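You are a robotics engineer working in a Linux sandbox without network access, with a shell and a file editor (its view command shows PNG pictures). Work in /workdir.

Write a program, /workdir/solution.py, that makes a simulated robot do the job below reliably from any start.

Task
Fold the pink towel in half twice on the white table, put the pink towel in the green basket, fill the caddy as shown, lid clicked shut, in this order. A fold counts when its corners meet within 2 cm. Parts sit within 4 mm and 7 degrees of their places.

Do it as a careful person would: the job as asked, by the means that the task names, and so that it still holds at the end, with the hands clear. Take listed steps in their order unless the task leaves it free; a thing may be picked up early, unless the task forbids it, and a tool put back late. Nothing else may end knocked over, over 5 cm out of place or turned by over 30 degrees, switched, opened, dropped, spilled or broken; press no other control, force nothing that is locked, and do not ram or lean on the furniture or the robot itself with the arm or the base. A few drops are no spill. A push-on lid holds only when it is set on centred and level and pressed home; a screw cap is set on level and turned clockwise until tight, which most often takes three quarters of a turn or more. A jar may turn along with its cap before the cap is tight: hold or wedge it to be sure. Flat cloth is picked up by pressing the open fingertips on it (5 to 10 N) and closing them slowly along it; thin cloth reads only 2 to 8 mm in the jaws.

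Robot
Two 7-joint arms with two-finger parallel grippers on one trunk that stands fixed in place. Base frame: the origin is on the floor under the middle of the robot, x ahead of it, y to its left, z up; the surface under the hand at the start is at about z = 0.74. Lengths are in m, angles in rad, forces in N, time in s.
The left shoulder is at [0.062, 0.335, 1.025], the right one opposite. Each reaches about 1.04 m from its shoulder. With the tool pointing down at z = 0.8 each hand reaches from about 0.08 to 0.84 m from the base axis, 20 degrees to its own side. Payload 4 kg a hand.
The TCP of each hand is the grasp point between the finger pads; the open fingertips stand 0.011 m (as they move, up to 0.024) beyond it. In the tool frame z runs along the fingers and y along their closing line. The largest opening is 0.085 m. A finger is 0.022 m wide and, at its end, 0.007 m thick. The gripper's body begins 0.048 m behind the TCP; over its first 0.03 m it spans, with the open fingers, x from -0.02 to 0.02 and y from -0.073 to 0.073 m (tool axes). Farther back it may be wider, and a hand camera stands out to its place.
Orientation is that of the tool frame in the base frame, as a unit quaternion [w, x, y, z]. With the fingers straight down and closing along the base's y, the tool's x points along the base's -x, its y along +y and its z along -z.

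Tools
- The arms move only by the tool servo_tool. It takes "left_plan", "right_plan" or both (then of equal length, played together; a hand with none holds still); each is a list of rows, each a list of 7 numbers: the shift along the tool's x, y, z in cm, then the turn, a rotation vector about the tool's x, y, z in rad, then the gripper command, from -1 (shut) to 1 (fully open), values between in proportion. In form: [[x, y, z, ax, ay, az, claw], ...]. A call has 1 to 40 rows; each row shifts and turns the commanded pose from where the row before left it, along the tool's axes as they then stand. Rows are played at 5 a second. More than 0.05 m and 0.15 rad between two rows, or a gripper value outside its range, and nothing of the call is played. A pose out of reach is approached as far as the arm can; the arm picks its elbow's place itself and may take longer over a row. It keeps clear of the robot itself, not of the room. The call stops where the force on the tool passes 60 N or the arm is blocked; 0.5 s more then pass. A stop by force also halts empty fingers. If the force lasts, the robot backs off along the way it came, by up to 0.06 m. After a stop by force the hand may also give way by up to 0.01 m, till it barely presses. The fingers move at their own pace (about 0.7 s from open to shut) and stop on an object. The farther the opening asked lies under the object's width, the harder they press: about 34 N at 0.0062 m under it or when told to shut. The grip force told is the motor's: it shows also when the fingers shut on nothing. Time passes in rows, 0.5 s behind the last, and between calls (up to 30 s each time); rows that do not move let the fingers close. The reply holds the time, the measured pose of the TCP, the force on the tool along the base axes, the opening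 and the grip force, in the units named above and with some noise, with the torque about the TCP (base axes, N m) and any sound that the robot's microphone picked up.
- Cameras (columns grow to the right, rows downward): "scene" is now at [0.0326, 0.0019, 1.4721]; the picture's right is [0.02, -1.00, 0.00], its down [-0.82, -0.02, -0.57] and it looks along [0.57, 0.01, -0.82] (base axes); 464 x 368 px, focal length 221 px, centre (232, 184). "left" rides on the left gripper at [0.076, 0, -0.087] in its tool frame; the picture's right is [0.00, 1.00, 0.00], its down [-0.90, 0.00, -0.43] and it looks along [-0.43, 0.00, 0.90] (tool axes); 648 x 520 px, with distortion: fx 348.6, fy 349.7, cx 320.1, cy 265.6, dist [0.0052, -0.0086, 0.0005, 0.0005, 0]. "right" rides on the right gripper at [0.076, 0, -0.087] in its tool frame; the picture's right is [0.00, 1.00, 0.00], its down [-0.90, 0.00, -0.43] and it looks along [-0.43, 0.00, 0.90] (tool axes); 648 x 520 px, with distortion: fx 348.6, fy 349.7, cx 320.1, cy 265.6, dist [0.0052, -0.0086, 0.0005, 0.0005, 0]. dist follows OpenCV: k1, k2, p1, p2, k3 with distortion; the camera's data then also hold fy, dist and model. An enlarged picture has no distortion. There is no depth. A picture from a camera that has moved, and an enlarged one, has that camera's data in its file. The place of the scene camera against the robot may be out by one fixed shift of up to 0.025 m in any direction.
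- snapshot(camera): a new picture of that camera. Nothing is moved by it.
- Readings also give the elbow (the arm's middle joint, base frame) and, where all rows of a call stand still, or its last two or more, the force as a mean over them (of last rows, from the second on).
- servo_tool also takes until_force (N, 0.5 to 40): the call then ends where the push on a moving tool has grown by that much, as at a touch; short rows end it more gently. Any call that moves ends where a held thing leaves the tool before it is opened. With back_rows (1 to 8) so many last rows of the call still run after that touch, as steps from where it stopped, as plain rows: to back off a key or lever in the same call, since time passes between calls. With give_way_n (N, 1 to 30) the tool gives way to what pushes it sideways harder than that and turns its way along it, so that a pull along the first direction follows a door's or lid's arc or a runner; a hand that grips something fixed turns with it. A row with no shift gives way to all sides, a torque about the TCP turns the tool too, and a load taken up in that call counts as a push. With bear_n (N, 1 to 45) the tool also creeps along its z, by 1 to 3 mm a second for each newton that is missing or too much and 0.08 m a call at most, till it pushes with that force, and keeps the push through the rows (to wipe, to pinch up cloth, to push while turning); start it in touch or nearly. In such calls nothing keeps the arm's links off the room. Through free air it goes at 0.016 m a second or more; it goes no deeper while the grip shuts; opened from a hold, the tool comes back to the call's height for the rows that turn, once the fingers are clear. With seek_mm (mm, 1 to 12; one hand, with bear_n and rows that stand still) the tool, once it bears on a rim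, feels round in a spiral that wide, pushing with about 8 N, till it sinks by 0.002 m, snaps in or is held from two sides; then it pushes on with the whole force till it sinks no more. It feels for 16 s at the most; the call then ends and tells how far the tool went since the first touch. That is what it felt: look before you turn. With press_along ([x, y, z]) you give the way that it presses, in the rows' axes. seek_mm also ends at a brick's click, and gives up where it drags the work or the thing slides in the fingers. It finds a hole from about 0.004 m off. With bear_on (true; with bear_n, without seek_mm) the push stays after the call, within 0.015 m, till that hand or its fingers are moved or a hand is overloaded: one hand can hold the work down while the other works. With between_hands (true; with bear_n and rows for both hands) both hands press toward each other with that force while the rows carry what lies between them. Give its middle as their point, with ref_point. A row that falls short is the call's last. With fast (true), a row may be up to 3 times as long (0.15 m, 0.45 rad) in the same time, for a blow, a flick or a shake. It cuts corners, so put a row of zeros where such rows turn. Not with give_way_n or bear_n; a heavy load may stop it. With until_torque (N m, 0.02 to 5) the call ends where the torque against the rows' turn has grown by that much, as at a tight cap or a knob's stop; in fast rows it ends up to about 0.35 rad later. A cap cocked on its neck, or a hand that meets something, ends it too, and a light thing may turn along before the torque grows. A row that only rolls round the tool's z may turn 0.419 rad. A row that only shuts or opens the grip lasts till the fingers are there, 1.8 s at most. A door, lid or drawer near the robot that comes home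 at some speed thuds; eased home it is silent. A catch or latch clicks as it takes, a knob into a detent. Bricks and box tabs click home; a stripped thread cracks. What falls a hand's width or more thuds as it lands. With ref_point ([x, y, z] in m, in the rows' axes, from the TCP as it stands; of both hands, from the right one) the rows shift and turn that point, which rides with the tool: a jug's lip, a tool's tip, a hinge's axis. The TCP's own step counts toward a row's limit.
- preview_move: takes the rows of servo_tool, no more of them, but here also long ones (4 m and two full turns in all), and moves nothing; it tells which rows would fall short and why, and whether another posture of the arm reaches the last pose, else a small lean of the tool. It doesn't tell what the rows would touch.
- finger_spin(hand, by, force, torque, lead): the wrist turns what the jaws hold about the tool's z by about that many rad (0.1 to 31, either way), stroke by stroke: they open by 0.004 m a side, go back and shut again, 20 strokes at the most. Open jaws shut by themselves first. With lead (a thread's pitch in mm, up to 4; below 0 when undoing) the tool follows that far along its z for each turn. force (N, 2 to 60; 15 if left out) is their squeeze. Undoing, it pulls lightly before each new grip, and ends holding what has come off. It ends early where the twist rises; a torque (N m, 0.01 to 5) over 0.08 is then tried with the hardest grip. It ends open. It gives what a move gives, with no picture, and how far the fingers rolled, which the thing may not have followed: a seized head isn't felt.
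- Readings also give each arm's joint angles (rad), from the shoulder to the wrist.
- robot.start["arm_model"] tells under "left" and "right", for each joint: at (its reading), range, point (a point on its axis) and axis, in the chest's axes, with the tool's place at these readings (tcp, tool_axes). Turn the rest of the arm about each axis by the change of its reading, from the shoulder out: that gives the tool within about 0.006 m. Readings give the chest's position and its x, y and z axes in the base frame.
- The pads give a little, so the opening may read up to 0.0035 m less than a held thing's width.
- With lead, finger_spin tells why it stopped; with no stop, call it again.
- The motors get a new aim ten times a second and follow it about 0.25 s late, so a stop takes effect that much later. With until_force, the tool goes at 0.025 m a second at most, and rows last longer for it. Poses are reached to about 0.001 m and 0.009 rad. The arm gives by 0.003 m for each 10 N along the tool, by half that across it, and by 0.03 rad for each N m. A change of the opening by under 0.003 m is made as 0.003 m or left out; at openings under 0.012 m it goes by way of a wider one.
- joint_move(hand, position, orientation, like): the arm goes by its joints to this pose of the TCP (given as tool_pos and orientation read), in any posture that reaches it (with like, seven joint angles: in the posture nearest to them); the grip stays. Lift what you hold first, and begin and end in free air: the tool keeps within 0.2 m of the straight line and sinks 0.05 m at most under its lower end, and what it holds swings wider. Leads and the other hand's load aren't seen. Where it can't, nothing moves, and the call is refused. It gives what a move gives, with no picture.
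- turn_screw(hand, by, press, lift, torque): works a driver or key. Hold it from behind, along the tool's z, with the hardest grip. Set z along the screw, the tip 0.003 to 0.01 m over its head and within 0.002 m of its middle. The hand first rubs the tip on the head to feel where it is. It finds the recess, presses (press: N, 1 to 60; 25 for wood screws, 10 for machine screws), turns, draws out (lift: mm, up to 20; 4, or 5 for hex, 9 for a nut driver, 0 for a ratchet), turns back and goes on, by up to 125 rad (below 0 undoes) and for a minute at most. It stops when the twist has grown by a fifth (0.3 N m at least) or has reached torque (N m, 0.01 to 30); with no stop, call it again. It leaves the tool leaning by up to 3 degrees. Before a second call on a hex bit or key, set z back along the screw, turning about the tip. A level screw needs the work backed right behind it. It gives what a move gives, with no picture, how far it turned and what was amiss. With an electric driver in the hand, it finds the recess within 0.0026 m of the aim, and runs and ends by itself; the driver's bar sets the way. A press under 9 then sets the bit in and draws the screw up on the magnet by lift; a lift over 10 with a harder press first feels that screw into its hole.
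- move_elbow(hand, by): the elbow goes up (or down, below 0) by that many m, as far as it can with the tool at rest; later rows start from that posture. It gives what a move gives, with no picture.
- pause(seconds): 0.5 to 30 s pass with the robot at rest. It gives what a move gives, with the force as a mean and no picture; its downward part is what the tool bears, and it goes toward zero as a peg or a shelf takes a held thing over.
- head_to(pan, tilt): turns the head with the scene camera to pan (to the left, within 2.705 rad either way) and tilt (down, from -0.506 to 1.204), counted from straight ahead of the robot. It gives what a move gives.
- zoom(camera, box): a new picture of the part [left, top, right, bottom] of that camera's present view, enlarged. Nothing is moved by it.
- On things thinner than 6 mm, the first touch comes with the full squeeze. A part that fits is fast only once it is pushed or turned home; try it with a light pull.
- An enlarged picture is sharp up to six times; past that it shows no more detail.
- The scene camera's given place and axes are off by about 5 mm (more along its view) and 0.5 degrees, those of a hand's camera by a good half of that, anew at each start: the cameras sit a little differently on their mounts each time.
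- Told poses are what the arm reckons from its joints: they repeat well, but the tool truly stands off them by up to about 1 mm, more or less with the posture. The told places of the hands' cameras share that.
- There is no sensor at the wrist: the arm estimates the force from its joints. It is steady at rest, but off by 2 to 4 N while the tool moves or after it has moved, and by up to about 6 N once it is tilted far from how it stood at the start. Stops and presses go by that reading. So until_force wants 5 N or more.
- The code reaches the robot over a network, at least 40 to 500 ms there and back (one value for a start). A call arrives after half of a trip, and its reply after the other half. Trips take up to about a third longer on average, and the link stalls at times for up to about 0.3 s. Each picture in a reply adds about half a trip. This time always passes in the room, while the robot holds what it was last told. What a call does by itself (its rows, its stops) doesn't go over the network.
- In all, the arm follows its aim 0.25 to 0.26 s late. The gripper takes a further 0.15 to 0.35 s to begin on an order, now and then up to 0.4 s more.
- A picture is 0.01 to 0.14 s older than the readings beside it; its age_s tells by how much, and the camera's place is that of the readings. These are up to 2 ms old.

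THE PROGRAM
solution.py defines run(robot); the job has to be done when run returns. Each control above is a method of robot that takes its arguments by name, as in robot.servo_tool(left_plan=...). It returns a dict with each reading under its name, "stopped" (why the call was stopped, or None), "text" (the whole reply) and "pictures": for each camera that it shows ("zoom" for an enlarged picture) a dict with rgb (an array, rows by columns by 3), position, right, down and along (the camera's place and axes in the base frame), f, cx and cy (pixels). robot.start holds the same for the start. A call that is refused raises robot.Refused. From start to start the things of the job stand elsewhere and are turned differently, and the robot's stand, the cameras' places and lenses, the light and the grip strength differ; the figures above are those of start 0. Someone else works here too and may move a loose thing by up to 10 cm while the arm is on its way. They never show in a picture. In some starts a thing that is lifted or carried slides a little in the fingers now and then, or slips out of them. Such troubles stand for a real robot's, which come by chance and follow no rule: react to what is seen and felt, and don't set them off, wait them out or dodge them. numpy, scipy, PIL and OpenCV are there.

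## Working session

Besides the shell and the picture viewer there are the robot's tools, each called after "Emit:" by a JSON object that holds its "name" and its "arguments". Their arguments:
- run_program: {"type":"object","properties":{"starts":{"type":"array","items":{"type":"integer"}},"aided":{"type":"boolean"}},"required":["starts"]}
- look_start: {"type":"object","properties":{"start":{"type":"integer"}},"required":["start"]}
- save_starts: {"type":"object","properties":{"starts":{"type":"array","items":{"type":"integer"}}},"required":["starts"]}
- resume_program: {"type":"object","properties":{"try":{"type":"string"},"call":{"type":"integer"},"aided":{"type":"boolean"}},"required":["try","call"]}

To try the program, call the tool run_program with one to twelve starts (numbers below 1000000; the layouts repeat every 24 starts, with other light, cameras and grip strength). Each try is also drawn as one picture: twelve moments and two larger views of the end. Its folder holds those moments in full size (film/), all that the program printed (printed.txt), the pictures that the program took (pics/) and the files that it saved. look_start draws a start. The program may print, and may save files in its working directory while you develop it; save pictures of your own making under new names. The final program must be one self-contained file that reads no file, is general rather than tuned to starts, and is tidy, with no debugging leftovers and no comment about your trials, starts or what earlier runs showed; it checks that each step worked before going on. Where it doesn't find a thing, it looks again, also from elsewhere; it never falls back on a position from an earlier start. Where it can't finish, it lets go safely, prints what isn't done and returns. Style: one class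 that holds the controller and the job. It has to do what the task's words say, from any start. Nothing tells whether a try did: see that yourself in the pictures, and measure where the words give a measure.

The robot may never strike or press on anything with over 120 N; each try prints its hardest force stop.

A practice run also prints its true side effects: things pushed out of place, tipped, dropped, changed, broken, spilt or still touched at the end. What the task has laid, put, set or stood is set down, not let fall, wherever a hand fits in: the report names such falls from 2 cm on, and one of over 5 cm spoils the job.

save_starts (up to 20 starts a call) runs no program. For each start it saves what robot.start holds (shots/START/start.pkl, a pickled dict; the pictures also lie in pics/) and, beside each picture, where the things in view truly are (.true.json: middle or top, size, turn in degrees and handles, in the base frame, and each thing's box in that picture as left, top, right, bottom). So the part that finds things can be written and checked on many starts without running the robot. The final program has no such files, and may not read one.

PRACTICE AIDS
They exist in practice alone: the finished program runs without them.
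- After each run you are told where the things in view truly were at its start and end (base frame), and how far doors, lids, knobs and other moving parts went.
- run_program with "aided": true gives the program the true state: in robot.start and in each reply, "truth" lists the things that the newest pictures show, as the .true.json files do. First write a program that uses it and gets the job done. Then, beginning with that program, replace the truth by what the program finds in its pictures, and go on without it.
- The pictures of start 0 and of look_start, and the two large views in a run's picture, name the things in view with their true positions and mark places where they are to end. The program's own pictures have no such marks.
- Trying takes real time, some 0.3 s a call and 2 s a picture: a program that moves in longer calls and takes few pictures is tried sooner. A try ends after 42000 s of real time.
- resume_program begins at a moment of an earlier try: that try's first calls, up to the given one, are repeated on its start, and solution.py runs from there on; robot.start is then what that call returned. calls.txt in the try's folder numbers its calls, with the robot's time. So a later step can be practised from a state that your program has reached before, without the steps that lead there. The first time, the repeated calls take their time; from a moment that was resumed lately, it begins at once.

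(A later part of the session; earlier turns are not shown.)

```bash
cd /workdir && cat src/c_motion.py src/d_look.py
```

```text
def columns(points):
    """Points, thinned out, with those that lie under them."""
    points = np.unique(np.round(points / 0.002), axis=0) * 0.002
    points = points[np.append(np.diff(points[:, :2], axis=0).any(1), True)]
    return np.vstack([points - drop * UP for drop in np.arange(0, points[:, 2].max() - TABLE_Z, 0.015)])


def room(place, axes, opening, points):
    """How far the gripper in a pose, with its camera and wrist, is from points."""
    x, y, z = ((points - place) @ axes).T
    inner, tip = opening / 2, fingertip(opening)
    tiers = [(-0.0115, 0.0115, inner + 0.0145, tip), (-0.014, 0.014, inner + 0.03, tip - 0.04),
             (-0.02, 0.02, inner + 0.04, -0.048), (-0.04, 0.1, 0.04, -0.07), (-0.07, 0.09, 0.05, -0.12)]
    return min(np.maximum.reduce([back - x, x - front, np.abs(y) - side, z - end]).min()
               for back, front, side, end in tiers)


class Job:
    """The controller of both arms and the job that they do. A step that didn't work raises RuntimeError."""

    def __init__(self, robot):
        self.robot = robot
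        self.state = dict(robot.start)
        self.opening = {hand: FULL_OPENING for hand in HANDS}
        self.shoulder = {hand: np.array([0.06, 0.33 * SIDE[hand], self.state["chest position"][2]]) for hand in HANDS}
        self.mount = {hand: np.zeros(6) for hand in HANDS}
        self.scene = self.view = prepared(robot.start["pictures"]["scene"])
        self.scene_shift = np.zeros(2)
        self.basket = self.tray = self.caddy = self.lane = self.caddy_spot = None
        self.loose, self.filled, self.heard = {}, [], ""
        self.facing = {hand: 0.0 for hand in HANDS}
        self.bite = {hand: 0.0 for hand in HANDS}

    # ------------------------------------------------------------------ motion

    def call(self, name, **arguments):
        reply = getattr(self.robot, name)(**arguments)
        self.state.update(reply)
        self.heard += str(reply.get("heard", ""))
        return reply

    def pose(self, hand):
        w, x, y, z = self.state[hand + "_orientation"]
        return np.array(self.state[hand + "_tool_pos"]), Rotation.from_quat([x, y, z, w]).as_matrix()

    def gap(self, hand):
        return self.state[hand + "_opening"]

    def tips(self, hand):
        return placed(self.pose(hand), [0, 0, fingertip(self.gap(hand))])

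    def posture(self, hand, place, axes):
        """The joint angles that come nearest to a pose with the elbow up, and how far it is out of reach."""
        wrist = place - WRIST_TO_TCP * axes[:, 2] - self.shoulder[hand]
        span, outward = np.linalg.norm(wrist), unit(wrist[:2])
        bend = math.acos(np.clip((span ** 2 - UPPER_ARM ** 2 - FOREARM ** 2) / (2 * UPPER_ARM * FOREARM), -1, 1))
        lift = math.acos(wrist[2] / span) - math.atan2(FOREARM * math.sin(bend), UPPER_ARM + FOREARM * math.cos(bend))
        forearm = at(outward * math.sin(lift + bend), math.cos(lift + bend))
        yaw, lean = yaw_and_lean(axes)
        angles = [-SIDE[hand] * heading(wrist), lift, 0.0, bend, 0.0, math.pi - lift - bend - lean @ outward,
                  -SIDE[hand] * wrap(yaw - heading(wrist))]
        return angles, max(span - WRIST_SPAN[1], WRIST_SPAN[0] - span,
                           0.2 * (math.acos(forearm @ axes[:, 2]) - WRIST_BEND))

    def roll(self, hand, place, axes):
        """How far the last joint is from the middle of its range in a pose."""
        return -SIDE[hand] * self.posture(hand, place, axes)[0][6]

    def reaching(self, hand, tips, yaw, lean=(0.0, 0.0), opening=0.0, along=None):
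        """A waypoint with the fingertips at a place, leant no more than the arm needs to get there."""
        along = unit((tips - self.shoulder[hand])[:2]) if along is None else along
        options = []
        for extra in sorted(np.arange(-0.8, 0.81, 0.025), key=abs):
            axes = tool_axes(yaw, lean + extra * along)
            place = tips - fingertip(opening) * axes[:, 2]
            options.append((self.posture(hand, place, axes)[1], (place, axes, opening)))
            if options[-1][0] <= 0:
                break
        return min(options, key=lambda option: option[0])[1]

    def leg(self, hand, start, goal, roll):
        """Poses between two poses, as a function of 0..1, turning the way that the wrist allows."""
        (yaw0, lean0), (yaw1, lean1) = yaw_and_lean(start[1]), yaw_and_lean(goal[1])
        swing = wrap(yaw1 - yaw0)
        end_roll = roll + swing + wrap(self.roll(hand, *goal) - self.roll(hand, *start) - swing)
        if abs(end_roll) > math.pi and abs(swing) > 0.5:
            swing -= math.copysign(2 * math.pi, end_roll)
            end_roll = wrap(end_roll)

        def between(s):
            return (start[0] + s * (goal[0] - start[0]), tool_axes(yaw0 + s * swing, lean0 + s * (lean1 - lean0)))

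        return between, math.hypot(swing, np.linalg.norm(lean1 - lean0)), end_roll

    def rows(self, paths, step):
        """Each hand's servo rows through its waypoints, the waypoint that each row is bound for, and the last places."""
        plans, bound = {hand: [] for hand in paths}, []
        now = {hand: (*self.pose(hand), self.opening[hand]) for hand in paths}
        roll = {hand: -SIDE[hand] * self.state[hand + "_joint angles"][6] for hand in paths}
        for number, waypoints in enumerate(zip(*paths.values())):
            legs, count = {}, 1
            for hand, waypoint in zip(paths, waypoints):
                goal = [old if new is None else new for old, new in zip(now[hand], waypoint)]
                between, angle, roll[hand] = self.leg(hand, now[hand][:2], goal[:2], roll[hand])
                count = max(count, math.ceil(np.linalg.norm(goal[0] - now[hand][0]) / step), math.ceil(angle / 0.14))
                legs[hand] = between, now[hand][2], goal[2]
                now[hand] = goal
            bound += [number] * count
            for hand, (between, first, last) in legs.items():
                for i in range(count):
                    (place, axes), (next_place, next_axes) = between(i / count), between((i + 1) / count)
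                    plans[hand].append([*(100 * axes.T @ (next_place - place)), *turn_vector(axes.T @ next_axes),
                                        claw(first + (last - first) * (i + 1) / count)])
        return plans, bound, {hand: goal[0] for hand, goal in now.items()}

    def follow(self, paths, step=0.04, rest=0, resumes=6, **options):
        """Leads the hands through their waypoints (place, axes, opening; None keeps a value); tells of a stop.

        A stop for a thing that left the tool doesn't count while the fingers still have something between them.
        """
        plans, bound, ends = self.rows(paths, step)
        for plan in plans.values():
            plan += [[0.0] * 6 + plan[-1][6:]] * rest
        for first in range(0, len(bound) + rest, 40):
            part = {hand: np.array(plan[first:first + 40]).tolist() for hand, plan in plans.items()}
            reply = self.call("servo_tool", **{hand + "_plan": plan for hand, plan in part.items()}, **options)
            row = re.search(r"row (\d+)", reply["stopped"] or "")
            row = max(int(row[1]) - 1, 0) if row else -1
            for hand, plan in part.items():
                self.opening[hand] = (plan[min(row, len(plan) - 1)][6] + 1) / 2 * FULL_OPENING
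            if reply["stopped"] or "out of reach" in reply["text"]:
                break
        if resumes and "left the tool" in (reply["stopped"] or "") and min(map(self.gap, paths)) > HELD_GAP:
            number = bound[min(first + max(row, 0), len(bound) - 1)]
            return self.follow({hand: path[number:] for hand, path in paths.items()}, step, rest, resumes - 1, **options)
        short = any(np.linalg.norm(self.pose(hand)[0] - ends[hand]) > 0.025 for hand in paths)
        if "left" in paths:
            self.tuck_elbow("left")
        return reply["stopped"] or ("a hand fell short" if short else None)

    def tuck_elbow(self, hand):
        """Brings an elbow that has wandered outward back up."""
        wrist = placed(self.pose(hand), [0, 0, -WRIST_TO_TCP]) - self.shoulder[hand]
        elbow = np.array(self.state[hand + "_elbow"]) - self.shoulder[hand]
        if SIDE[hand] * elbow[:2] @ across(unit(wrist[:2])) > 0.04 and SIDE[hand] * elbow[1] > 0.01:
            self.call("move_elbow", hand=hand, by=0.05)

    def move(self, hand, place=None, axes=None, opening=None, **options):
        return self.follow({hand: [(place, axes, opening)]}, **options)

    def shift(self, hand, by, **options):
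        return self.move(hand, self.pose(hand)[0] + by, **options)

    def rise(self, *hands):
        """Takes the hands straight up to the height at which they travel."""
        if any(self.tips(hand)[2] < TRAVEL_Z - 0.02 for hand in hands):
            self.follow({hand: [self.reaching(hand, at(self.tips(hand), max(self.tips(hand)[2], TRAVEL_Z)),
                                              *yaw_and_lean(self.pose(hand)[1]), self.opening[hand])]
                         for hand in hands}, step=0.048)

    def swing(self, hand, place, axes, opening=None):
        """Takes an empty hand up and by its joints over a pose, which also puts its elbow up."""
        self.rise(hand)
        tips = place + fingertip(self.opening[hand]) * axes[:, 2]
        place, axes, _ = self.reaching(hand, at(tips, max(tips[2], TRAVEL_Z)), *yaw_and_lean(axes), self.opening[hand])
        x, y, z, w = Rotation.from_matrix(axes).as_quat()
        try:
            self.call("joint_move", hand=hand, position=place.tolist(), orientation=[float(v) for v in (w, x, y, z)],
                      like=[float(v) for v in self.posture(hand, place, axes)[0]])
        except self.robot.Refused:
            self.move(hand, place, axes)
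        if opening is not None and abs(opening - self.opening[hand]) > 0.001:
            self.move(hand, opening=opening)

    def park(self, *hands):
        """Takes empty hands out of the scene camera's view of the table's middle."""
        self.rise(*hands)
        for hand in hands:
            aside = -0.33 if hand == "right" else 0.3 if self.basket is None else np.clip(self.basket[0][1], 0.25, 0.5)
            if np.linalg.norm(self.pose(hand)[0] - [0.38, aside, 1.08]) > 0.02:
                self.swing(hand, np.array([0.38, aside, 1.08]), tool_axes(0))

    # ------------------------------------------------------------------ looking

    def picture(self, hand):
        """A new picture of a hand's camera, in which the fingers count as hiding."""
        picture = prepared(remounted(self.call("snapshot", camera=hand)["pictures"][hand], self.mount[hand]))
        return hidden(picture, [placed(self.pose(hand), body) for body in fingers(self.gap(hand))], 5)

    def look(self, hand, target, distance, yaw, pitch=0.25):
        """A picture of a place from above, which shows it just over the fingers."""
        axes = tool_axes(yaw, pitch * way(yaw))
        tips = target - axes @ (CAMERA_PLACE + distance * np.array([-0.3, 0, 0.954]) - [0, 0, fingertip(FULL_OPENING)])
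        place, axes, opening = self.reaching(hand, tips, yaw, pitch * way(yaw), FULL_OPENING)
        self.swing(hand, place, axes, opening)
        if np.linalg.norm(place - self.pose(hand)[0]) > 0.01:
            self.move(hand, place, axes)
        return self.picture(hand)

    def turn_head(self, target):
        sight = at(target, TABLE_Z) - self.scene["position"]
        self.call("head_to", pan=heading(sight), tilt=min(math.atan2(-sight[2], np.linalg.norm(sight[:2])), 1.2))
        self.scene = prepared(self.call("snapshot", camera="scene")["pictures"]["scene"])

    def overview(self, middle, half):
        """An enlarged picture of the scene camera round a place on the table."""
        target = at(middle - self.scene_shift, TABLE_Z)
        size = np.array(self.scene["open"].shape[::-1])
        reach = size * min(self.scene["f"] * half / np.linalg.norm(target - self.scene["position"]) / size[1], 0.5)
        centre = np.clip(project(self.scene, [target])[0], reach, size - reach)
        zoom = self.call("zoom", camera="scene", box=[*map(float, centre - reach), *map(float, centre + reach)])
        picture = prepared(zoom["pictures"]["zoom"])
        return {**picture, "position": picture["position"] + at(self.scene_shift, 0)}

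    def sight(self, colour, middle, half, least):
        """About where the largest patch of a colour lies; the head turns further till it sees one, then a hand looks."""
        for aside in (0.0, 0.3, -0.3, None):
            if aside is None:
                picture = self.look("left" if middle[1] > 0.1 else "right", at(middle, TABLE_Z), 0.5, 0.0)
            else:
                self.turn_head(middle + [0, aside])
                picture = self.overview(middle, max(half))
            found = patches(picture, colour, middle, half, TABLE_Z + 0.02, 0.003)
            if found and area(found[0][0]) > least:
                return bounding_box(found[0][0])[0]
        raise RuntimeError(f"nothing {colour} is to be seen on the table")

    def find_basket(self, near):
        """Notes the middle, size and yaw of the basket's rim."""
        for yaw in (0.0, -0.7, 0.7, 0.0):
            found = patches(self.look("left", at(near, RIM_Z), 0.4, yaw), "green", near, 0.3, RIM_Z, 0.002)
            if found:
                near, size, _ = self.basket = bounding_box(found[0][0])
                if size.min() > 0.19 and found[0][1].mean() > 0.8:
                    return
        raise RuntimeError("the green basket is not to be found")

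    def find_parts(self, keys, near, half):
        """Notes where parts stand near a place, looking from more sides while one is missing."""
        pictures, missing = [], list(keys)
        for yaws in ((0.0, 1.2), (-1.2,), (0.6,)):
            pictures += [self.look("right", at(near, TRAY_Z + 0.03), 0.4, yaw) for yaw in yaws]
            for key in list(missing):
                pose, belief = find_part(PARTS[key], pictures, near, half)
                if belief > 0.25:
                    self.loose[key] = (pose[0], self.tray[1]) if self.tray and PARTS[key].nestle else pose
                    missing.remove(key)
            if not missing:
                break
        return missing

    def survey(self):
        """Finds the basket, the tray and the parts, and the lane between them in which the towel is folded."""
        self.park(*HANDS)
        near = self.sight("green", np.array([0.5, 0.25]), (0.3, 0.6), 0.01)
        dish = self.sight("blue", near - [0.04, 0.6], (0.15, 0.4), 0.0012)
        self.find_basket(near)
        if "dish" in self.find_parts(PARTS, dish + [0.095, -0.02], (0.17, 0.24)):
            raise RuntimeError("the soap dish is not to be found")
        yaw = wrap(heading(self.loose["dish"][1][:, 0]) + math.pi / 2, math.pi) - math.pi / 2
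        self.tray = standing(placed(standing(self.loose["dish"][0], 0, yaw), at(-DISH_ON_TRAY, 0)), TABLE_Z, yaw)
        self.mark_lane()
        self.caddy_spot = np.array([max(self.lane.front + 0.07, 0.41), self.tray[0][1] - 0.34])
        self.turn_head(self.lane.middle)

    def mark_lane(self):
        middle, size, yaw = self.basket
        rim = placed(standing(middle, 0, yaw), block((-size[0] / 2, size[0] / 2), [-size[1] / 2], [0]))
        edge = placed(self.tray, block([-TRAY[0] / 2], (-TRAY[1] / 2, TRAY[1] / 6), [0]))
        left, right = rim[:, 1].min(), edge[:, 1].max()
        front = max(middle[0] - size[0] / 2, 0.29)
        self.lane = SimpleNamespace(left=left, right=right, front=front,
                                    middle=np.array([front + 0.15, max(left - 0.2, (left + right) / 2 - 0.012)]))
```

```bash
cd /workdir && cat src/e_towel.py
```

```text
    # ------------------------------------------------------------------ the towel

    def in_lane(self, ahead, aside=0.0):
        return np.array([self.lane.front + ahead, self.lane.middle[1] + aside])

    def see_towel(self, z=CLOTH_Z):
        """The towel's outline and corners in a new picture of the scene camera; it looks further afield if need be."""
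        for half in (0.26, 0.5):
            self.view = self.overview(self.lane.middle, half)
            outline, corners = towel_in(self.view, self.lane.middle, half + 0.06, z)
            if outline is not None and area(outline) > 0.008:
                return outline, corners
        raise RuntimeError("the towel is not to be seen")

    def cloth_pose(self, hand, tips, inward, lean=0.15):
        """A waypoint of a hand that holds a corner, from which the cloth runs towards the heading inward."""
        return self.reaching(hand, tips, inward + self.facing[hand], lean * way(inward))

    def edge_poses(self, middle, z, span, inward=0.0, splay=math.pi / 4):
        """Waypoints of both hands with an edge between them, from which the cloth runs towards the heading inward."""
        return {hand: self.cloth_pose(hand, at(middle + SIDE[hand] * span / 2 * across(way(inward)), z),
                                      inward - SIDE[hand] * max(splay, 0.4 * self.facing[hand])) for hand in HANDS}

    def holds(self, hand):
        return self.opening[hand] == 0 and self.gap(hand) > HELD_GAP

    def carry(self, waypoints, step=0.035):
        """Leads the hands that hold the towel through waypoints, each given by hand, and checks their hold."""
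        stop = self.follow({hand: [waypoint[hand] for waypoint in waypoints] for hand in waypoints[0]}, step)
        if not all(self.holds(hand) for hand in waypoints[0]):
            raise RuntimeError("the towel slipped")
        if stop:
            raise RuntimeError(f"the towel could not be carried: {stop}")

    def let_go(self, *hands):
        self.follow({hand: [(self.pose(hand)[0] + 0.002 * UP, None, max(0.04, self.gap(hand)))]
                     for hand in hands}, rest=2)
        self.follow({hand: [(self.pose(hand)[0] + 0.06 * UP, None, None)] for hand in hands}, step=0.025)

    def astride(self, hand, corner, grab, height):
        """A waypoint with the open fingers on both sides of a corner, and where their tips are to meet the table."""
        lean = grab.leans[hand] * corner.inward
        yaw = heading(corner.inward) + self.facing[hand]
        axes = self.reaching(hand, at(corner.tip + grab.bite * corner.inward, TABLE_Z), yaw, lean, grab.width,
                             corner.inward)[1]
        tilt = axes[:2, 2] @ corner.inward
        tips = at(corner.tip + (grab.bite + 0.03 * max(tilt, 0)) * corner.inward, grab.depth + 0.011 * abs(tilt))
        if height:
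            return self.reaching(hand, tips + height * UP, *yaw_and_lean(axes), grab.width)
        return tips - fingertip(grab.width) * axes[:, 2], axes, grab.width

    def seen_anew(self, hand, corner, z):
        """The corner as the hand's own camera shows it."""
        def unlike(other):
            return np.linalg.norm(other.tip - corner.tip) + 0.05 * np.linalg.norm(other.inward - corner.inward)

        found = towel_in(self.picture(hand), corner.tip, 0.17, z)[1]
        if not found or min(map(unlike, found)) > 0.13:
            raise RuntimeError("the towel's corner is gone")
        return min(found, key=unlike)

    def gather(self, hands, width):
        """Shuts the fingers slowly along the table; two hands draw together by what they gather of their edge."""
        starts = {hand: self.pose(hand) for hand in hands}
        openings = [*np.arange(width - 0.005, 0.011, -0.005), 0.0, 0.0, 0.0]
        paths = {hand: [] for hand in hands}
        for hand, (place, axes) in starts.items():
            closer = 0.008 * unit((starts[OTHER[hand]][0] - place) * [1, 1, 0]) if len(hands) == 2 else np.zeros(3)
            for lagging, opening in zip([width, width] + openings, openings):
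                back = (fingertip(lagging) - fingertip(width)) * axes[:, 2] + 1e-4 * len(paths[hand]) * axes[:, 0]
                paths[hand].append((place - back + closer * (1 - opening / width), None, opening))
        self.follow(paths, rest=2)

    def take_corners(self, corners, grab, look=True):
        """Takes a corner of the towel in each of the given hands; gives the corners as the hands saw them."""
        for hand, corner in corners.items():
            place, axes, _ = self.astride(hand, corner, grab, 0.09)
            apart = 0.06 * unit(corner.tip - corners[OTHER[hand]].tip) if len(corners) == 2 else np.zeros(2)
            self.swing(hand, place + at(apart, 0), axes)
        for _ in range(3):
            for _ in range(3):
                self.follow({hand: [self.astride(hand, corner, grab, 0.09)] for hand, corner in corners.items()})
                before = corners
                corners = {hand: self.seen_anew(hand, corner, grab.level) if look else corner
                           for hand, corner in before.items()}
                if all(np.linalg.norm(corners[hand].tip - before[hand].tip) < 0.03 for hand in corners):
                    break
            self.follow({hand: [self.astride(hand, corner, grab, 0.035)] for hand, corner in corners.items()})
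            self.follow({hand: [self.astride(hand, corner, grab, 0)] for hand, corner in corners.items()},
                        step=0.005, until_force=14 if look else 6)
            if all(self.tips(hand)[2] < RIM_Z - 0.01 for hand in corners) or not look:
                self.gather(list(corners), grab.width)
            if all(HELD_GAP < self.gap(hand) < 0.03 for hand in corners):
                self.bite.update({hand: grab.bite for hand in corners})
                return corners
            self.let_go(*corners)
            grab = SimpleNamespace(**{**vars(grab), "bite": grab.bite + 0.004, "width": min(grab.width + 0.008, 0.084)})
        raise RuntimeError("the towel's corner could not be gripped")

    def lift_towel(self, hint=None):
        """Hangs the towel from the left hand, by its flattest corner at the front right or near a hinted place."""
        def doubt(corner):
            distance = corner.tip.sum() if hint is None else 2 * np.linalg.norm(corner.tip - hint)
            return corner.flaw / 0.0008 + abs(corner.angle - math.pi / 2) / 0.3 + distance / 0.06

        tried = []
        for attempt in range(4):
            self.park(*HANDS)
            outline, corners = self.see_towel()
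            corners = [corner for corner in corners if all(math.dist(corner.tip, tip) > 0.03 for tip in tried)]
            try:
                if attempt >= 2 or not corners:
                    return self.lift_anywhere(outline)
                corner, grab = min(corners, key=doubt), SimpleNamespace(**vars(GRABS["first"]))
                tried.append(corner.tip)
                roll = self.roll("left", at(corner.tip, 0.8), tool_axes(heading(corner.inward)))
                self.facing["left"] = math.pi * (abs(roll) > 2.55)
                while grab.bite < 0.05 and (corner.tip + grab.bite * corner.inward)[1] < self.lane.right + 0.02:
                    grab.bite += 0.005
                seen = self.take_corners({"left": corner}, grab)["left"]
                if np.linalg.norm(seen.tip - corner.tip) < 0.04:
                    self.scene_shift += seen.tip - corner.tip
                return self.hang_aside(outline.mean(0))
            except RuntimeError as setback:
                print("Trying again:", setback)
                self.hands_free()
        raise RuntimeError("the towel could not be lifted")

    def lift_anywhere(self, outline):
        """Hangs the towel from the left hand by its top layer, so that all folds drop out."""
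        spot = SimpleNamespace(tip=outline.mean(0), inward=way(-math.pi / 2))
        self.facing["left"] = 0.0
        self.take_corners({"left": spot}, GRABS["top"], look=False)
        self.hang_aside(spot.tip)

    def hang_aside(self, middle):
        """Lifts the towel over its middle, and then out of the right hand's way."""
        tips, inward = self.tips("left"), yaw_and_lean(self.pose("left")[1])[0] - self.facing["left"]
        self.carry([{"left": self.cloth_pose("left", place, angle, 0.0)} for place, angle in (
            (at(tips[:2] + 0.3 * (middle - tips[:2]), max(tips[2], 0.87)), inward), (at(middle, 1.08), inward),
            (at(self.in_lane(0.08, 0.05), 1.19), -math.pi / 2), (at(self.in_lane(0.08, 0.22), 1.19), -math.pi / 2))],
            0.045)

    def trail(self, *path):
        """Drags the hanging towel to the left over the table; gives its outline and its corners from right to left."""
        self.park("right")
        self.carry([{"left": self.cloth_pose("left", at(self.in_lane(0.12, aside), z), -math.pi / 2, 0.0)}
                    for aside, z in ((-0.11, 1.18), *path)], 0.04)
        outline, corners = self.see_towel()
        return outline, sorted(corners, key=lambda corner: corner.tip[1])

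    def opposite_corner(self):
        """Lays out the corner opposite the one by which the towel hangs."""
        for _ in range(2):
            corners = self.trail((-0.11, 1.145), (0.0, 1.1), (0.25, 0.93))[1]
            lengths = [np.linalg.norm(at(corner.tip, CLOTH_Z) - self.tips("left")) + self.bite["left"]
                       for corner in corners if corner.angle < 2.0 and corner.tip[1] < self.lane.middle[1] + 0.1]
            if lengths and lengths[0] > max([0.36] + [length + 0.03 for length in lengths[1:]]):
                return corners[0]
            self.hang_aside(self.in_lane(0.12, 0.1))
        raise RuntimeError("the towel's opposite corner does not lie free")

    def hang_anew(self, same_corner):
        """After a setback, hangs the towel from the left hand again: by the corner that it holds, or by another."""
        def lay_out():
            outline = self.trail((-0.13, 1.11), (0.11, 0.8))[0]
            self.let_go("left")
            return outline[np.argmin(outline[:, 1])]

        same_corner = same_corner and self.holds("left")
        self.follow({"right": [(None, None, 0.04)]}, rest=2)
        self.shift("right", [0.0, -0.05, 0.06], step=0.025)
        self.park("right")
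        if self.holds("left"):
            self.hang_aside(self.in_lane(0.12))
            if same_corner:
                return
            lay_out()
        else:
            self.let_go("left")
        for _ in range(3):
            self.park("left")
            outline = self.see_towel()[0]
            self.lift_anywhere(outline)
            tip = lay_out()
            if math.dist(tip, self.tips("left")[:2]) > 0.17:
                break
        self.lift_towel(tip)

    def spread_out(self, opposite):
        """From the towel hanging by one corner, by way of a triangle, to the towel lying open."""
        self.facing["right"] = 0.0
        self.take_corners({"right": opposite}, GRABS["single"])
        span = np.linalg.norm(TOWEL) - sum(self.bite.values()) - 0.004
        self.carry([self.edge_poses(self.in_lane(ahead, span / 2 - 0.15), z, share * span, splay=math.pi / 2)
                    for ahead, z, share in ((0.11, 0.88, 0.82), (0.08, 0.99, 0.9), (-0.01, 0.975, 1), (0.01, 0.94, 1),
                                            (0.24, 0.8, 1), (0.26, 0.79, 1))])
        hand, corner = self.upper_corner()
        self.let_go(hand)
        self.facing[hand] = 0.0
        self.take_corners({hand: corner}, GRABS["single"])
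        self.hang_and_lay()
        self.carry([self.edge_poses((self.tips("left") + self.tips("right"))[:2] / 2 + [0.015, 0], 0.79, self.span())])
        self.let_go(*HANDS)

    def upper_corner(self):
        """The free corner of the triangle's upper flap, and the hand at the end of its long edge."""
        found = []
        for corner, hand in itertools.product(self.see_towel()[1], HANDS):
            edge = self.tips(hand)[:2] - corner.tip
            lengths = [np.linalg.norm(self.tips(end)[:2] - corner.tip) + self.bite[end] for end in (hand, OTHER[hand])]
            if np.abs(lengths - TOWEL + 0.015).sum() < 0.07:
                found.append((crease(self.view, corner.tip + 0.35 * edge, corner.tip + 0.65 * edge), hand, corner))
        if not found:
            raise RuntimeError("the towel did not open into a triangle")
        return max(found, key=lambda candidate: candidate[0])[1:]

    def span(self):
        """How far apart the hands are when a short edge is straight between them."""
        return TOWEL[1] - 0.72 * sum(self.bite.values()) - 0.008

    def hang_and_lay(self):
        """Lifts the towel by the short edge between the hands and lays it down till it lies flat and free."""
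        aside = 0.0
        for _ in range(3):
            left, right = (self.tips(hand)[:2] for hand in HANDS)
            middle, inward = (left + right) / 2, heading(left - right) - math.pi / 2
            start = min(np.linalg.norm(left - right), self.span())
            self.carry([self.edge_poses(middle + 0.02 * way(inward), 0.83, start, inward),
                        self.edge_poses((middle + self.in_lane(0.15)) / 2, 0.96, start, inward / 2)]
                       + [self.edge_poses(self.in_lane(ahead, aside), z, self.span())
                          for ahead, z in ((0.12, 1.11), (-0.03, 1.11), (-0.02, 1.07), (0.285, 0.835))])
            left, right = self.near_corners()
            if left is not None and (left.tip[0] + right.tip[0]) / 2 < self.in_lane(0.085)[0]:
                spare = self.lane.left - LANE_MARGINS[0] - left.tip[1], right.tip[1] - self.lane.right - LANE_MARGINS[1]
                if min(spare) > 0:
                    return
                aside += np.clip((spare[0] - spare[1]) / 2, min(spare) - 0.015, 0.015 - min(spare))
        raise RuntimeError("the towel does not come to lie flat and free")

    def near_corners(self):
        """The left and the right corner of the short edge that lies towards the robot, if it lies flat."""
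        corners = self.see_towel()[1]
        left, right = (min((corner for corner in corners if abs(corner.angle - math.pi / 2) < 0.35
                            and corner.inward @ way(-SIDE[hand] * math.pi / 4) > 0.8),
                           key=lambda corner: corner.tip[0], default=None) for hand in HANDS)
        if left is None or right is None or abs(math.dist(left.tip, right.tip) - TOWEL[1]) > 0.02:
            return None, None
        return left, right

    def first_fold(self):
        """Lifts the open towel by its near corners, lays it down again and folds these onto the other two.

        The upper layer goes a little to the left, since it will be the inner one of the second fold and stick out.
        """
        def near_edge():
            corners = self.near_corners()
            if corners[0] is None:
                raise RuntimeError("the towel's near edge does not lie flat")
            return dict(zip(HANDS, corners))

        self.rise(*HANDS)
        corners = near_edge()
        self.facing = {hand: 0.0 for hand in HANDS}
        seen = self.take_corners(corners, GRABS["single"])
        error = np.mean([seen[hand].tip - corners[hand].tip for hand in HANDS], 0)
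        if np.linalg.norm(error) < 0.03:
            self.scene_shift += error
        self.hang_and_lay()
        for path in (((0.16, 0.85, 0.004), (0.08, 0.816, 0.008)), ((FOLD_INSET + 0.02, 0.785, 0.012), (FOLD_INSET, 0.768, 0.014))):
            left, right = (corner.tip for corner in near_edge().values())
            inward, middle = heading(left - right) - math.pi / 2, (left + right) / 2 + FOLD_SKEW * unit(left - right)
            self.carry([self.edge_poses(middle + ahead * way(inward), z, self.span() - slack, inward - 5 * FOLD_SKEW)
                        for ahead, z, slack in path], 0.025)
        self.let_go(*HANDS)

    def folded_shape(self, size, z):
        """The corners of the folded towel, which must be a rectangle of about that size, by side: (ahead, left)."""
        self.park(*HANDS)
        outline, corners = self.see_towel(z)
        middle, found, yaw = bounding_box(outline)
        if np.abs(found - size).max() > 0.025 or area(outline) < 0.85 * found.prod():
            raise RuntimeError("the fold is not even")
        swing = turn([0, 0, yaw])[:2, :2]
        shape = {side: SimpleNamespace(tip=middle + swing @ (found / 2 * side), inward=-swing @ unit(side))
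                 for side in itertools.product((1, -1), repeat=2)}
        for corner in shape.values():
            corner.tip = corner.tip + strayed(corner, corners, 0.025, np.zeros(2))
        return shape

    def second_fold(self):
        """Turns the right half of the once folded towel over, and lets its edge unroll from the opening fingers."""
        def waypoint(hand, along, up, opening=0.0, apart=0.005):
            tips, yaw, lean = starts[hand]
            swing = turn([0, 0, twist])[:2, :2]
            place = tips[:2] - near + along * over - apart * SIDE[hand] * across(over)
            return self.reaching(hand, at(near + slid + swing @ place, tips[2] + up), yaw + twist, swing @ lean, opening)

        shape = self.folded_shape(TOWEL * [0.5, 1], CLOTH_Z + 0.004)
        self.facing = {"left": math.pi, "right": 0.0}
        self.take_corners({hand: shape[SIDE[hand], -1] for hand in HANDS}, GRABS["double"])
        starts = {hand: (self.tips(hand), *yaw_and_lean(self.pose(hand)[1])) for hand in HANDS}
        over = unit(sum(side[1] * corner.tip for side, corner in shape.items()))
        near, far, slid, twist = shape[-1, 1].tip, shape[1, 1].tip, np.zeros(2), 0.0
        self.carry([{hand: waypoint(hand, along, up) for hand in HANDS}
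                    for along, up in ((0.015, 0.03), (0.055, 0.052), (0.1, 0.052))], 0.02)
        corners = self.see_towel(CLOTH_Z + 0.004)[1]
        slid = strayed(shape[-1, 1], corners, 0.05, -0.025 * over)
        twist = wrap(heading(far + strayed(shape[1, 1], corners, 0.05, slid / 3) - near - slid) - heading(far - near))
        end = over @ (near - starts["right"][0][:2]) - UNROLLED_LENGTH
        self.carry([{hand: waypoint(hand, end, 0.03) for hand in HANDS}], 0.02)
        for along, up, opening in ((0.001, 0.03, 0.014), (0.02, 0.03, 0.016), (0.04, 0.035, 0.022), (0.06, 0.045, 0.03)):
            self.follow({hand: [waypoint(hand, end + along, up, opening)] for hand in HANDS}, step=0.008, rest=1)
        self.follow({hand: [waypoint(hand, end + 0.06, up, 0.03, apart) for up, apart in ((0.1, 0.005), (0.16, 0.03))]
                     for hand in HANDS}, step=0.02)

    def fold_towel(self):
        """Folds the towel twice; after any setback it is hung up and spread out again."""
        self.lift_towel()
        self.move_caddy()
        same_corner = False
        for attempt in range(8):
            try:
                if attempt:
                    self.hang_anew(same_corner)
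                same_corner = False
                opposite = self.opposite_corner()
                same_corner = attempt % 2 == 0
                self.spread_out(opposite)
                self.first_fold()
                same_corner = False
                self.second_fold()
                return self.folded_shape(TOWEL / 2 + [0, 0.015], CLOTH_Z + 0.01)
            except RuntimeError as setback:
                print("Starting again with the towel:", setback)
        raise RuntimeError("the towel is not folded")

    def put_in_basket(self, shape):
        """Carries the folded towel by its four corners and lays it into the basket."""
        self.find_basket(self.basket[0])
        middle, _, yaw = self.basket
        self.facing["left"] = 0.0
        corner = self.take_corners({"left": shape[-1, 1]}, GRABS["stack"])["left"]
        tips, inward = self.tips("left")[:2], yaw - math.pi / 4
        end = placed(standing(middle, 0, yaw), [-0.06, 0.048, 0])[:2]
        self.carry([{"left": self.reaching("left", at(place, z), angle, (0.1, 0.0))} for place, z, angle in (
            (tips + 0.02 * corner.inward, 0.8, heading(corner.inward)), (tips + 0.07 * corner.inward, 0.98, inward),
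            (end + 0.17 * way(inward), 0.98, inward), (end + 0.16 * way(inward), 0.93, inward),
            (end + 0.03 * way(inward), 0.8, inward), (end, 0.757, inward))], 0.028)
        self.let_go("left")
```

```bash
cd /workdir && cat src/f_parts.py src/g_whole.py src/z_run.py
```

```text
    # ------------------------------------------------------------------ taking and moving things

    def ground(self, key, xy):
        """The height at which a thing's foot stands at a place."""
        if key in PARTS and self.caddy is not None and math.dist(seated(PARTS[key], self.caddy)[0][:2], xy[:2]) < 0.02:
            return TABLE_Z + PARTS[key].seat
        on_tray = key in PARTS and np.all(np.abs(placed(inverse(self.tray), at(xy, 0))[:2]) < TRAY / 2)
        return TRAY_Z if on_tray else TABLE_Z

    def surroundings(self, key):
        """Points on every thing but one, by thing."""
        poses = {**self.loose, **{other: seated(PARTS[other], self.caddy) for other in self.filled}}
        return {other: placed(pose, skin(THINGS[other])) for other, pose in poses.items() if other != key}

    def seen(self, key, pictures, half):
        """A thing's pose near where it was last seen, or None if the pictures don't bear one out."""
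        near = self.loose[key][0]
        if key == "caddy":
            pose, share, count = find_caddy(pictures, near, half)
            return pose if share > 0.45 and count > 70 else None
        part = PARTS[key]
        pose, belief = find_part(part, pictures, near, half, self.ground(key, near))
        if belief < 0.25:
            return None
        yaw, sway = heading(pose[1][:, 0]), 0.015 * (key == "comb")
        if part.nestle:
            yaw = heading((self.tray if self.ground(key, pose[0]) == TRAY_Z else self.loose[key])[1][:, 0])
        return part_fit(part, pictures, standing(pose[0], self.ground(key, pose[0]), yaw),
                        (0.003, 0.003, 0, sway, sway, 0.1 * (part.turns == 2)), reaches=(6, 4, 3, 3))[0]

    def best_grip(self, key):
        """How the fingers have most room round a thing: their turn against it, their waypoint, the nearest neighbour."""
        thing, pose = THINGS[key], self.loose[key]
        others = {other: columns(points) for other, points in self.surroundings(key).items()
                  if np.linalg.norm((points - pose[0])[:, :2], axis=1).min() < 0.14}
        options = []
        for angle, offset, slack, pitch in itertools.product(
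                thing.facing + np.linspace(0, 2 * math.pi, thing.turns or 16, endpoint=False),
                (0, 0.012, -0.012) if thing.turns == 2 else (0,), (0.024, 0.012),
                (0, 0.2, -0.2, 0.4, -0.4) if thing.turns == 2 else (0,)):
            yaw, tips = heading(pose[1][:, 0]) + angle, placed(pose, [offset, 0, thing.grip])
            lifted = self.reaching("right", tips + 0.06 * UP, yaw, pitch * way(yaw), thing.width, way(yaw))[:2]
            tilt, roll = np.linalg.norm(lifted[1][:2, 2]), abs(self.roll("right", *lifted))
            grip = (tips + 0.011 * tilt * UP - fingertip(thing.width) * lifted[1][:, 2], lifted[1],
                    min(thing.width + slack, FULL_OPENING))
            space, neighbour = min([(0.01, "")] + [(room(*grip, points), other) for other, points in others.items()])
            cost = (0.3 * abs(offset) - 0.2 * slack - space + 0.025 * tilt + 0.0003 * roll
                    + max(self.posture("right", *lifted)[1], 0) + 0.2 * max(roll - WRIST_ROLL, 0))
            options.append(SimpleNamespace(cost=cost, angle=angle, grip=grip, space=space, neighbour=neighbour))
        return min(options, key=lambda option: option.cost)

    def locate(self, key):
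        """Looks at a thing from the side on which the fingers will close, and from further sides if need be."""
        pose = self.loose[key]
        outward = heading(pose[0] - self.shoulder["right"])
        yaw = outward + wrap(heading(self.best_grip(key).grip[1][:, 1]) - outward, math.pi)
        for distance, angle, half in ((0.3, yaw, 0.13), (0.4, outward, 0.22), (0.4, outward + 1.2, 0.3)):
            picture = self.look("right", pose[0] + 0.5 * THINGS[key].grip * UP, distance, angle,
                                -0.2 * (key == "tube"))
            found = self.seen(key, [picture], half)
            if found is not None:
                self.loose[key] = found
                return [picture]
        raise RuntimeError(f"the {THINGS[key].name} does not stand where it can be seen")

    def close_in(self, key, aside):
        """Brings the open fingers down round a thing; gives its turn against them, or None if it isn't between them."""
        pictures = self.locate(key)
        plan = self.best_grip(key)
        if plan.space < 0.002 and plan.neighbour in ("mug", "tube") and plan.neighbour in self.loose:
            self.set_aside(plan.neighbour)
            return None
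        place, axes, opening = plan.grip
        over = max(skin(THINGS[key])[:, 2].max() - THINGS[key].grip + 0.035, 0.07) * UP
        self.swing("right", place + over, axes, opening)
        self.follow({"right": [self.within_reach(place + over, axes)]}, step=0.03)
        pictures.append(self.picture("right"))
        found = self.seen(key, pictures, 0.015)
        if found is None or math.dist(found[0][:2], self.loose[key][0][:2]) > 0.015:
            return None
        if THINGS[key].turns == 0:
            found = (found[0], self.loose[key][1])
        self.loose[key] = found
        plan = self.best_grip(key)
        place, axes, opening = plan.grip
        place = place + aside * axes[:, 1]
        self.follow({"right": [self.within_reach(place + over, axes, opening), (place + over - 0.025 * UP, axes, None)]})
        self.move("right", place, step=0.005, until_force=8)
        if self.pose("right")[0][2] - place[2] < 0.007 and self.still_there(key, self.loose[key], pictures[-1]):
            return plan.angle
        self.shift("right", over, step=0.02)
        return None

    def still_there(self, key, pose, before):
        """Whether a new picture shows a thing in its pose about as plainly as an earlier one did."""
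        picture = self.picture("right")
        if key == "caddy":
            found, share, _ = caddy_fit([picture], pose)
            return share > 0.3 and math.dist(found[0], pose[0]) < 0.008
        others = [placed(seated(PARTS[other], self.caddy), piece) for other in self.filled if other == "comb"
                  for piece in PARTS[other].pieces]
        poses = [(pose[0] + aside * self.pose("right")[1][:, 1], pose[1]) for aside in (-0.002, 0.0, 0.002)]
        now, then = (max(likeness(PARTS[key], [view], near) for near in poses)
                     for view in (hidden(picture, others), hidden(before, others)))
        return now > min(0.2, 0.5 * then - 0.1)

    def pick(self, key):
        """Takes a thing in the right hand and lifts it; gives its pose in the tool frame."""
        thing = THINGS[key]
        for aside in (0.0, 0.0, 0.004, -0.004, 0.0, 0.0):
            angle = self.close_in(key, aside)
            if angle is None:
                continue
            self.move("right", opening=0.0, rest=1)
            gripped_at = self.pose("right")
            place, axes = composed(inverse(gripped_at), self.loose[key])
            if abs(self.gap("right") - thing.width) < 0.006:
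                self.shift("right", 0.06 * UP, step=0.015)
            if self.gap("right") > 0.4 * thing.width and self.pose("right")[0][2] - self.loose[key][0][2] > thing.grip + 0.04:
                pitch = math.atan2(-axes[0, 2], -axes[2, 2])
                square = turn([0, pitch, 0]) @ tool_axes(0) @ turn([0, 0, -(thing.facing if key in PARTS else angle)])
                held = (place + thing.grip * axes[:, 2]) * [1, 0, 1] - thing.grip * square[:, 2], square
                self.loose[key] = composed(gripped_at, held)
                return held
            self.release(key)
        raise RuntimeError(f"the {thing.name} could not be gripped")

    def within_reach(self, place, axes, opening=None):
        """A waypoint of the right hand, leant a little if the arm doesn't reach it as it is."""
        opening = self.opening["right"] if opening is None else opening
        return self.reaching("right", place + fingertip(opening) * axes[:, 2], *yaw_and_lean(axes), opening)

    def bring(self, key, held, pose, **options):
        """Takes the held thing to a pose, or till it touches, and checks that it is still in the hand."""
        self.follow({"right": [self.within_reach(*composed(pose, inverse(held)))]}, **options)
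        if self.gap("right") < 0.4 * THINGS[key].width:
            self.loose[key] = standing(composed(self.pose("right"), held)[0], TABLE_Z, heading(pose[1][:, 0]))
            raise RuntimeError(f"the {THINGS[key].name} slipped")

    def convey(self, key, held, goal):
        """Carries the held thing over all that stands on the way, to above a goal."""
        start = composed(self.pose("right"), held)
        points = np.vstack([start[0], goal[0], *self.surroundings(key).values()])
        line = np.linspace(start[0], goal[0], 20)
        near = np.linalg.norm(points[:, None, :2] - line[:, :2], axis=2).min(1) < 0.1 + 0.08 * (key == "caddy")
        height = points[near, 2].max() + 0.025
        inward = 0.08 * (key == "caddy") * unit((self.shoulder["right"] - start[0]) * [1, 0, 0])
        self.bring(key, held, (at(start[0] + inward, height), start[1]), step=0.03)
        self.bring(key, held, (at(goal[0], height), goal[1]))

    def release(self, key):
        self.move("right", opening=min(THINGS[key].width + 0.016, FULL_OPENING), rest=1)
        self.shift("right", 0.07 * UP, step=0.02)

    def set_down(self, key, held, goal):
        self.convey(key, held, goal)
        self.bring(key, held, (goal[0] + 0.05 * UP, goal[1]))
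        self.bring(key, held, (goal[0] - 0.005 * UP, goal[1]), step=0.004, until_force=7 + 3 * (key == "caddy"))
        self.release(key)
        self.loose[key] = goal

    def with_retries(self, key, step):
        """Picks a thing up and does a step with it; where that fails, the thing goes back and is picked up anew."""
        for _ in range(5):
            held = self.pick(key)
            origin = self.loose[key]
            try:
                return step(held)
            except RuntimeError as setback:
                print("Trying again:", setback)
                if self.holds("right"):
                    self.set_down(key, held, origin)
                self.hands_free()
        raise RuntimeError(f"the {THINGS[key].name} is not in its place")

    def set_aside(self, key):
        """Stands a part on the free table behind the caddy's place."""
        spots = [self.caddy_spot + [0.15, aside] for aside in (0.08, -0.02)]
        others = np.vstack(list(self.surroundings(key).values()) or [[0, 0, 0]])[:, :2]
        spot = max(spots, key=lambda xy: min(np.linalg.norm(others - xy, axis=1).min(), 0.09))
        self.with_retries(key, lambda held: self.set_down(key, held, standing(spot, TABLE_Z, -math.pi / 2)))

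    def clear_lane(self):
        """Makes room for the towel: parts that stand in the lane go aside, and the basket back by a little."""
        for key in ("mug", "tube"):
            if key in self.loose and self.loose[key][0][1] > self.lane.middle[1] - 0.27:
                self.set_aside(key)
        self.park("right")
        lack = TOWEL[1] + sum(LANE_MARGINS) + 0.035 - (self.lane.left - self.lane.right)
        return self.slide_basket(min(lack, 0.095)) if lack > 0.005 else 0.0

    def slide_basket(self, by):
        """Pushes the basket to the left or the right, with both fingers against its inner wall; gives how far it went."""
        middle, size, yaw = self.basket
        side = across(way(yaw)) * np.sign(by)
        wall = middle + side * (size[1] / 2 - 0.018)
        start, end = (self.reaching("left", at(place, RIM_Z - 0.012), yaw - math.pi / 2, 0.35 * side * (by > 0),
                                    FULL_OPENING)
                      for place in (wall - 0.012 * side, wall + [0, by]))
        self.swing("left", *start)
        self.move("left", start[0] + 0.04 * UP, start[1])
        if self.move("left", *start, step=0.005, until_force=8) is None:
            self.move("left", *end, step=0.005, until_force=15)
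        self.shift("left", at(-0.006 * side, 0.06), step=0.02)
        self.find_basket(middle + [0, by])
        self.mark_lane()
        return self.basket[0][1] - middle[1]

    def move_caddy(self):
        """Takes the caddy from behind the towel to the free end of the table, where it is filled."""
        self.loose["caddy"] = standing(self.in_lane(0.22, -0.03), TABLE_Z, 0.0)
        goal = standing(self.caddy_spot, TABLE_Z, -math.pi / 2)
        self.with_retries("caddy", lambda held: self.set_down("caddy", held, goal))
        self.park("right")

    # ------------------------------------------------------------------ filling the caddy

    def measure_caddy(self):
        """Finds the caddy exactly, and how the right camera sits on its mount, from three sides."""
        self.locate("caddy")
        pose = self.loose["caddy"]
        pictures = [self.look("right", pose[0] + CADDY[2] * UP, 0.25, yaw, 0.3) for yaw in (math.pi / 2, 0, -math.pi / 2)]
        pose, mount, share, _ = fitted(pictures, caddy_matches, (at(pose[0], TABLE_Z), pose[1]),
                                       (0.005, 0.005, 0, 0, 0, 0.05), mount_doubt=(0.003,) * 3 + (0.005,) * 3)
        if share < 0.5:
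            raise RuntimeError("the caddy's edges are not clear")
        self.caddy = self.loose["caddy"] = pose
        self.mount["right"] += mount

    def watch_caddy(self, picture):
        """Notes where the caddy is now; it looks all over the picture if the caddy has moved."""
        pose, share, count = caddy_fit([picture], self.caddy, self.filled)
        if share < 0.5:
            pose, share, count = max((pose, share, count), find_caddy([picture], self.caddy[0], 0.12, self.filled),
                                     key=lambda candidate: candidate[1] * candidate[2])
        if share < 0.35 or count < 20:
            return False
        self.caddy = self.loose["caddy"] = (at(pose[0], TABLE_Z), pose[1])
        return True

    def in_hand(self, key, held):
        """The held part's pose in the tool frame as a new picture shows it, which also shows the caddy."""
        part, picture, tool = PARTS[key], self.picture("right"), self.pose("right")
        before = [placed(seated(PARTS[other], self.caddy), piece) for other in self.filled for piece in PARTS[other].pieces
                  if (PARTS[other].place - part.place) @ way(part.facing) > 0.02]
        slid, shifted = (part_fit(part, [hidden(picture, before)], composed(tool, held),
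                                  (play, 0.0005, 0.004, 0.003, 0.006 * (part.grip > 0.05), 0.01),
                                  pivot=tool, reaches=(14, 8, 5, 3, 3)) for play in (0.0, 0.005))
        pose, _, share, _ = shifted if shifted[2] > slid[2] + 0.15 else slid
        self.watch_caddy(hidden(picture, [placed(pose, piece) for piece in part.pieces], 6))
        return composed(inverse(tool), pose) if share > 0.3 else held, picture

    def over_place(self, key, height, ahead=0.0, aside=0.0):
        """The pose of a part over its place in the caddy; ahead counts towards the camera."""
        part = PARTS[key]
        return composed(self.caddy, (at(part.place + ahead * way(part.facing) + [0, aside], height),
                                     turn([-0.012 * part.nestle, 0, 0])))

    def insert(self, key, held):
        """Sets the held part into its place; where it meets the rim, it is lifted and tried a little further on."""
        part = PARTS[key]
        self.convey(key, held, self.over_place(key, 0.07))
        for height in (0.05, 0.016):
            held = self.in_hand(key, held)[0]
            self.bring(key, held, self.over_place(key, max(composed(self.pose("right"), held)[0][2] - TABLE_Z - 0.02, 0)))
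            self.bring(key, held, self.over_place(key, part.rim + height), step=0.005 + 0.02 * (height > 0.02))
        for ahead in (0.0, 0.0, 0.002, -0.002, 0.004, -0.004, 0.006, -0.006):
            held = self.in_hand(key, held)[0]
            self.bring(key, held, self.over_place(key, part.rim + 0.01, ahead), step=0.004)
            if part.nestle:
                self.bring(key, held, self.over_place(key, part.seat + 0.012, ahead), step=0.002, until_force=7)
            if not part.nestle or composed(self.pose("right"), held)[0][2] < TABLE_Z + part.seat + 0.016:
                if part.nestle:
                    self.bring(key, held, self.over_place(key, part.seat + 0.011, ahead, 0.0022 * part.nestle))
                self.bring(key, held, self.over_place(key, part.seat - 0.008, ahead, 0.0022 * part.nestle),
                           step=0.002, until_force=7)
                held, picture = self.in_hand(key, held)
                if composed(self.pose("right"), held)[0][2] < TABLE_Z + (part.rim + part.seat) / 2:
                    self.release(key)
                    return picture
            self.bring(key, held, self.over_place(key, part.rim + 0.016, ahead), step=0.005)
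        raise RuntimeError(f"the {part.name} does not go in")

    def press_lid(self):
        """Presses the lid home with the fingertips, till it clicks."""
        self.move("right", opening=0.02)
        place, axes, _ = self.reaching("right", self.over_place("lid", PARTS["lid"].seat + 0.029)[0],
                                       heading(self.caddy[1][:, 0]), opening=0.02)
        self.move("right", place, axes, step=0.02)
        self.move("right", place - 0.025 * UP, step=0.001, until_force=40)
        if "snap" not in self.heard:
            self.move("right", place - 0.022 * UP, step=0.001)
        self.move("right", place + 0.06 * UP, step=0.02)
        self.move("right", place + 0.06 * UP)
        if "snap" not in self.heard:
            raise RuntimeError("the lid did not click")

    def check_seat(self, key, before):
        """Checks that a part that was let go has stayed in its place, and measures those that have play there."""
        part = PARTS[key]
        goal = self.loose[key] = seated(part, self.caddy)
        if not self.still_there(key, goal, before):
            raise RuntimeError(f"the {part.name} does not sit in its place")
        if part.cover == 1:
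            pose, _, share, _ = part_fit(part, [self.picture("right")], goal, (0.004, 0.004, 0, 0, 0, 0.1 * part.turns))
            if share > 0.5 and (math.dist(pose[0], goal[0]) > 0.0037 or pose[1][:, 0] @ goal[1][:, 0] < math.cos(0.11)):
                self.loose[key] = pose
                raise RuntimeError(f"the {part.name} sits askew")

    def fill(self, key):
        def step(held):
            self.heard = ""
            self.check_seat(key, self.insert(key, held))
            if key == "lid":
                self.press_lid()

        if key not in self.loose and self.find_parts([key], self.tray[0][:2], 0.3):
            raise RuntimeError(f"the {PARTS[key].name} is not to be found")
        self.with_retries(key, step)
        del self.loose[key]
        self.filled.append(key)

    # ------------------------------------------------------------------ the whole job

    def hands_free(self):
        """Lowers whatever a hand still holds till it rests, lets go and takes the hands up."""
        for hand in HANDS:
            if self.holds(hand):
                self.shift(hand, (CLOTH_Z + 0.02 - self.tips(hand)[2]) * UP, step=0.005, until_force=8)
            if self.opening[hand] == 0:
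                self.move(hand, opening=min(self.gap(hand) + 0.03, FULL_OPENING), rest=1)
        self.rise(*HANDS)

    def do_towel(self, todo):
        slid = self.clear_lane()
        try:
            shape = self.fold_towel()
            del todo[0]
            self.put_in_basket(shape)
            del todo[0]
        finally:
            self.hands_free()
            if slid > 0.03:
                self.slide_basket(-slid)

    def work(self):
        todo = ["fold the towel", "put the towel in the basket"] + [f"set in the {part.name}" for part in PARTS.values()]
        try:
            self.survey()
            self.do_towel(todo)
            self.park("left")
            self.measure_caddy()
            self.find_parts(PARTS, self.tray[0][:2], (0.2, 0.26))
            for key in PARTS:
                self.fill(key)
                del todo[0]
        except (RuntimeError, self.robot.Refused) as failure:
            print(f"Stopped, because {failure}. Not done: {', '.join(todo)}.")
        self.hands_free()
def run(robot):
    Job(robot).work()
```

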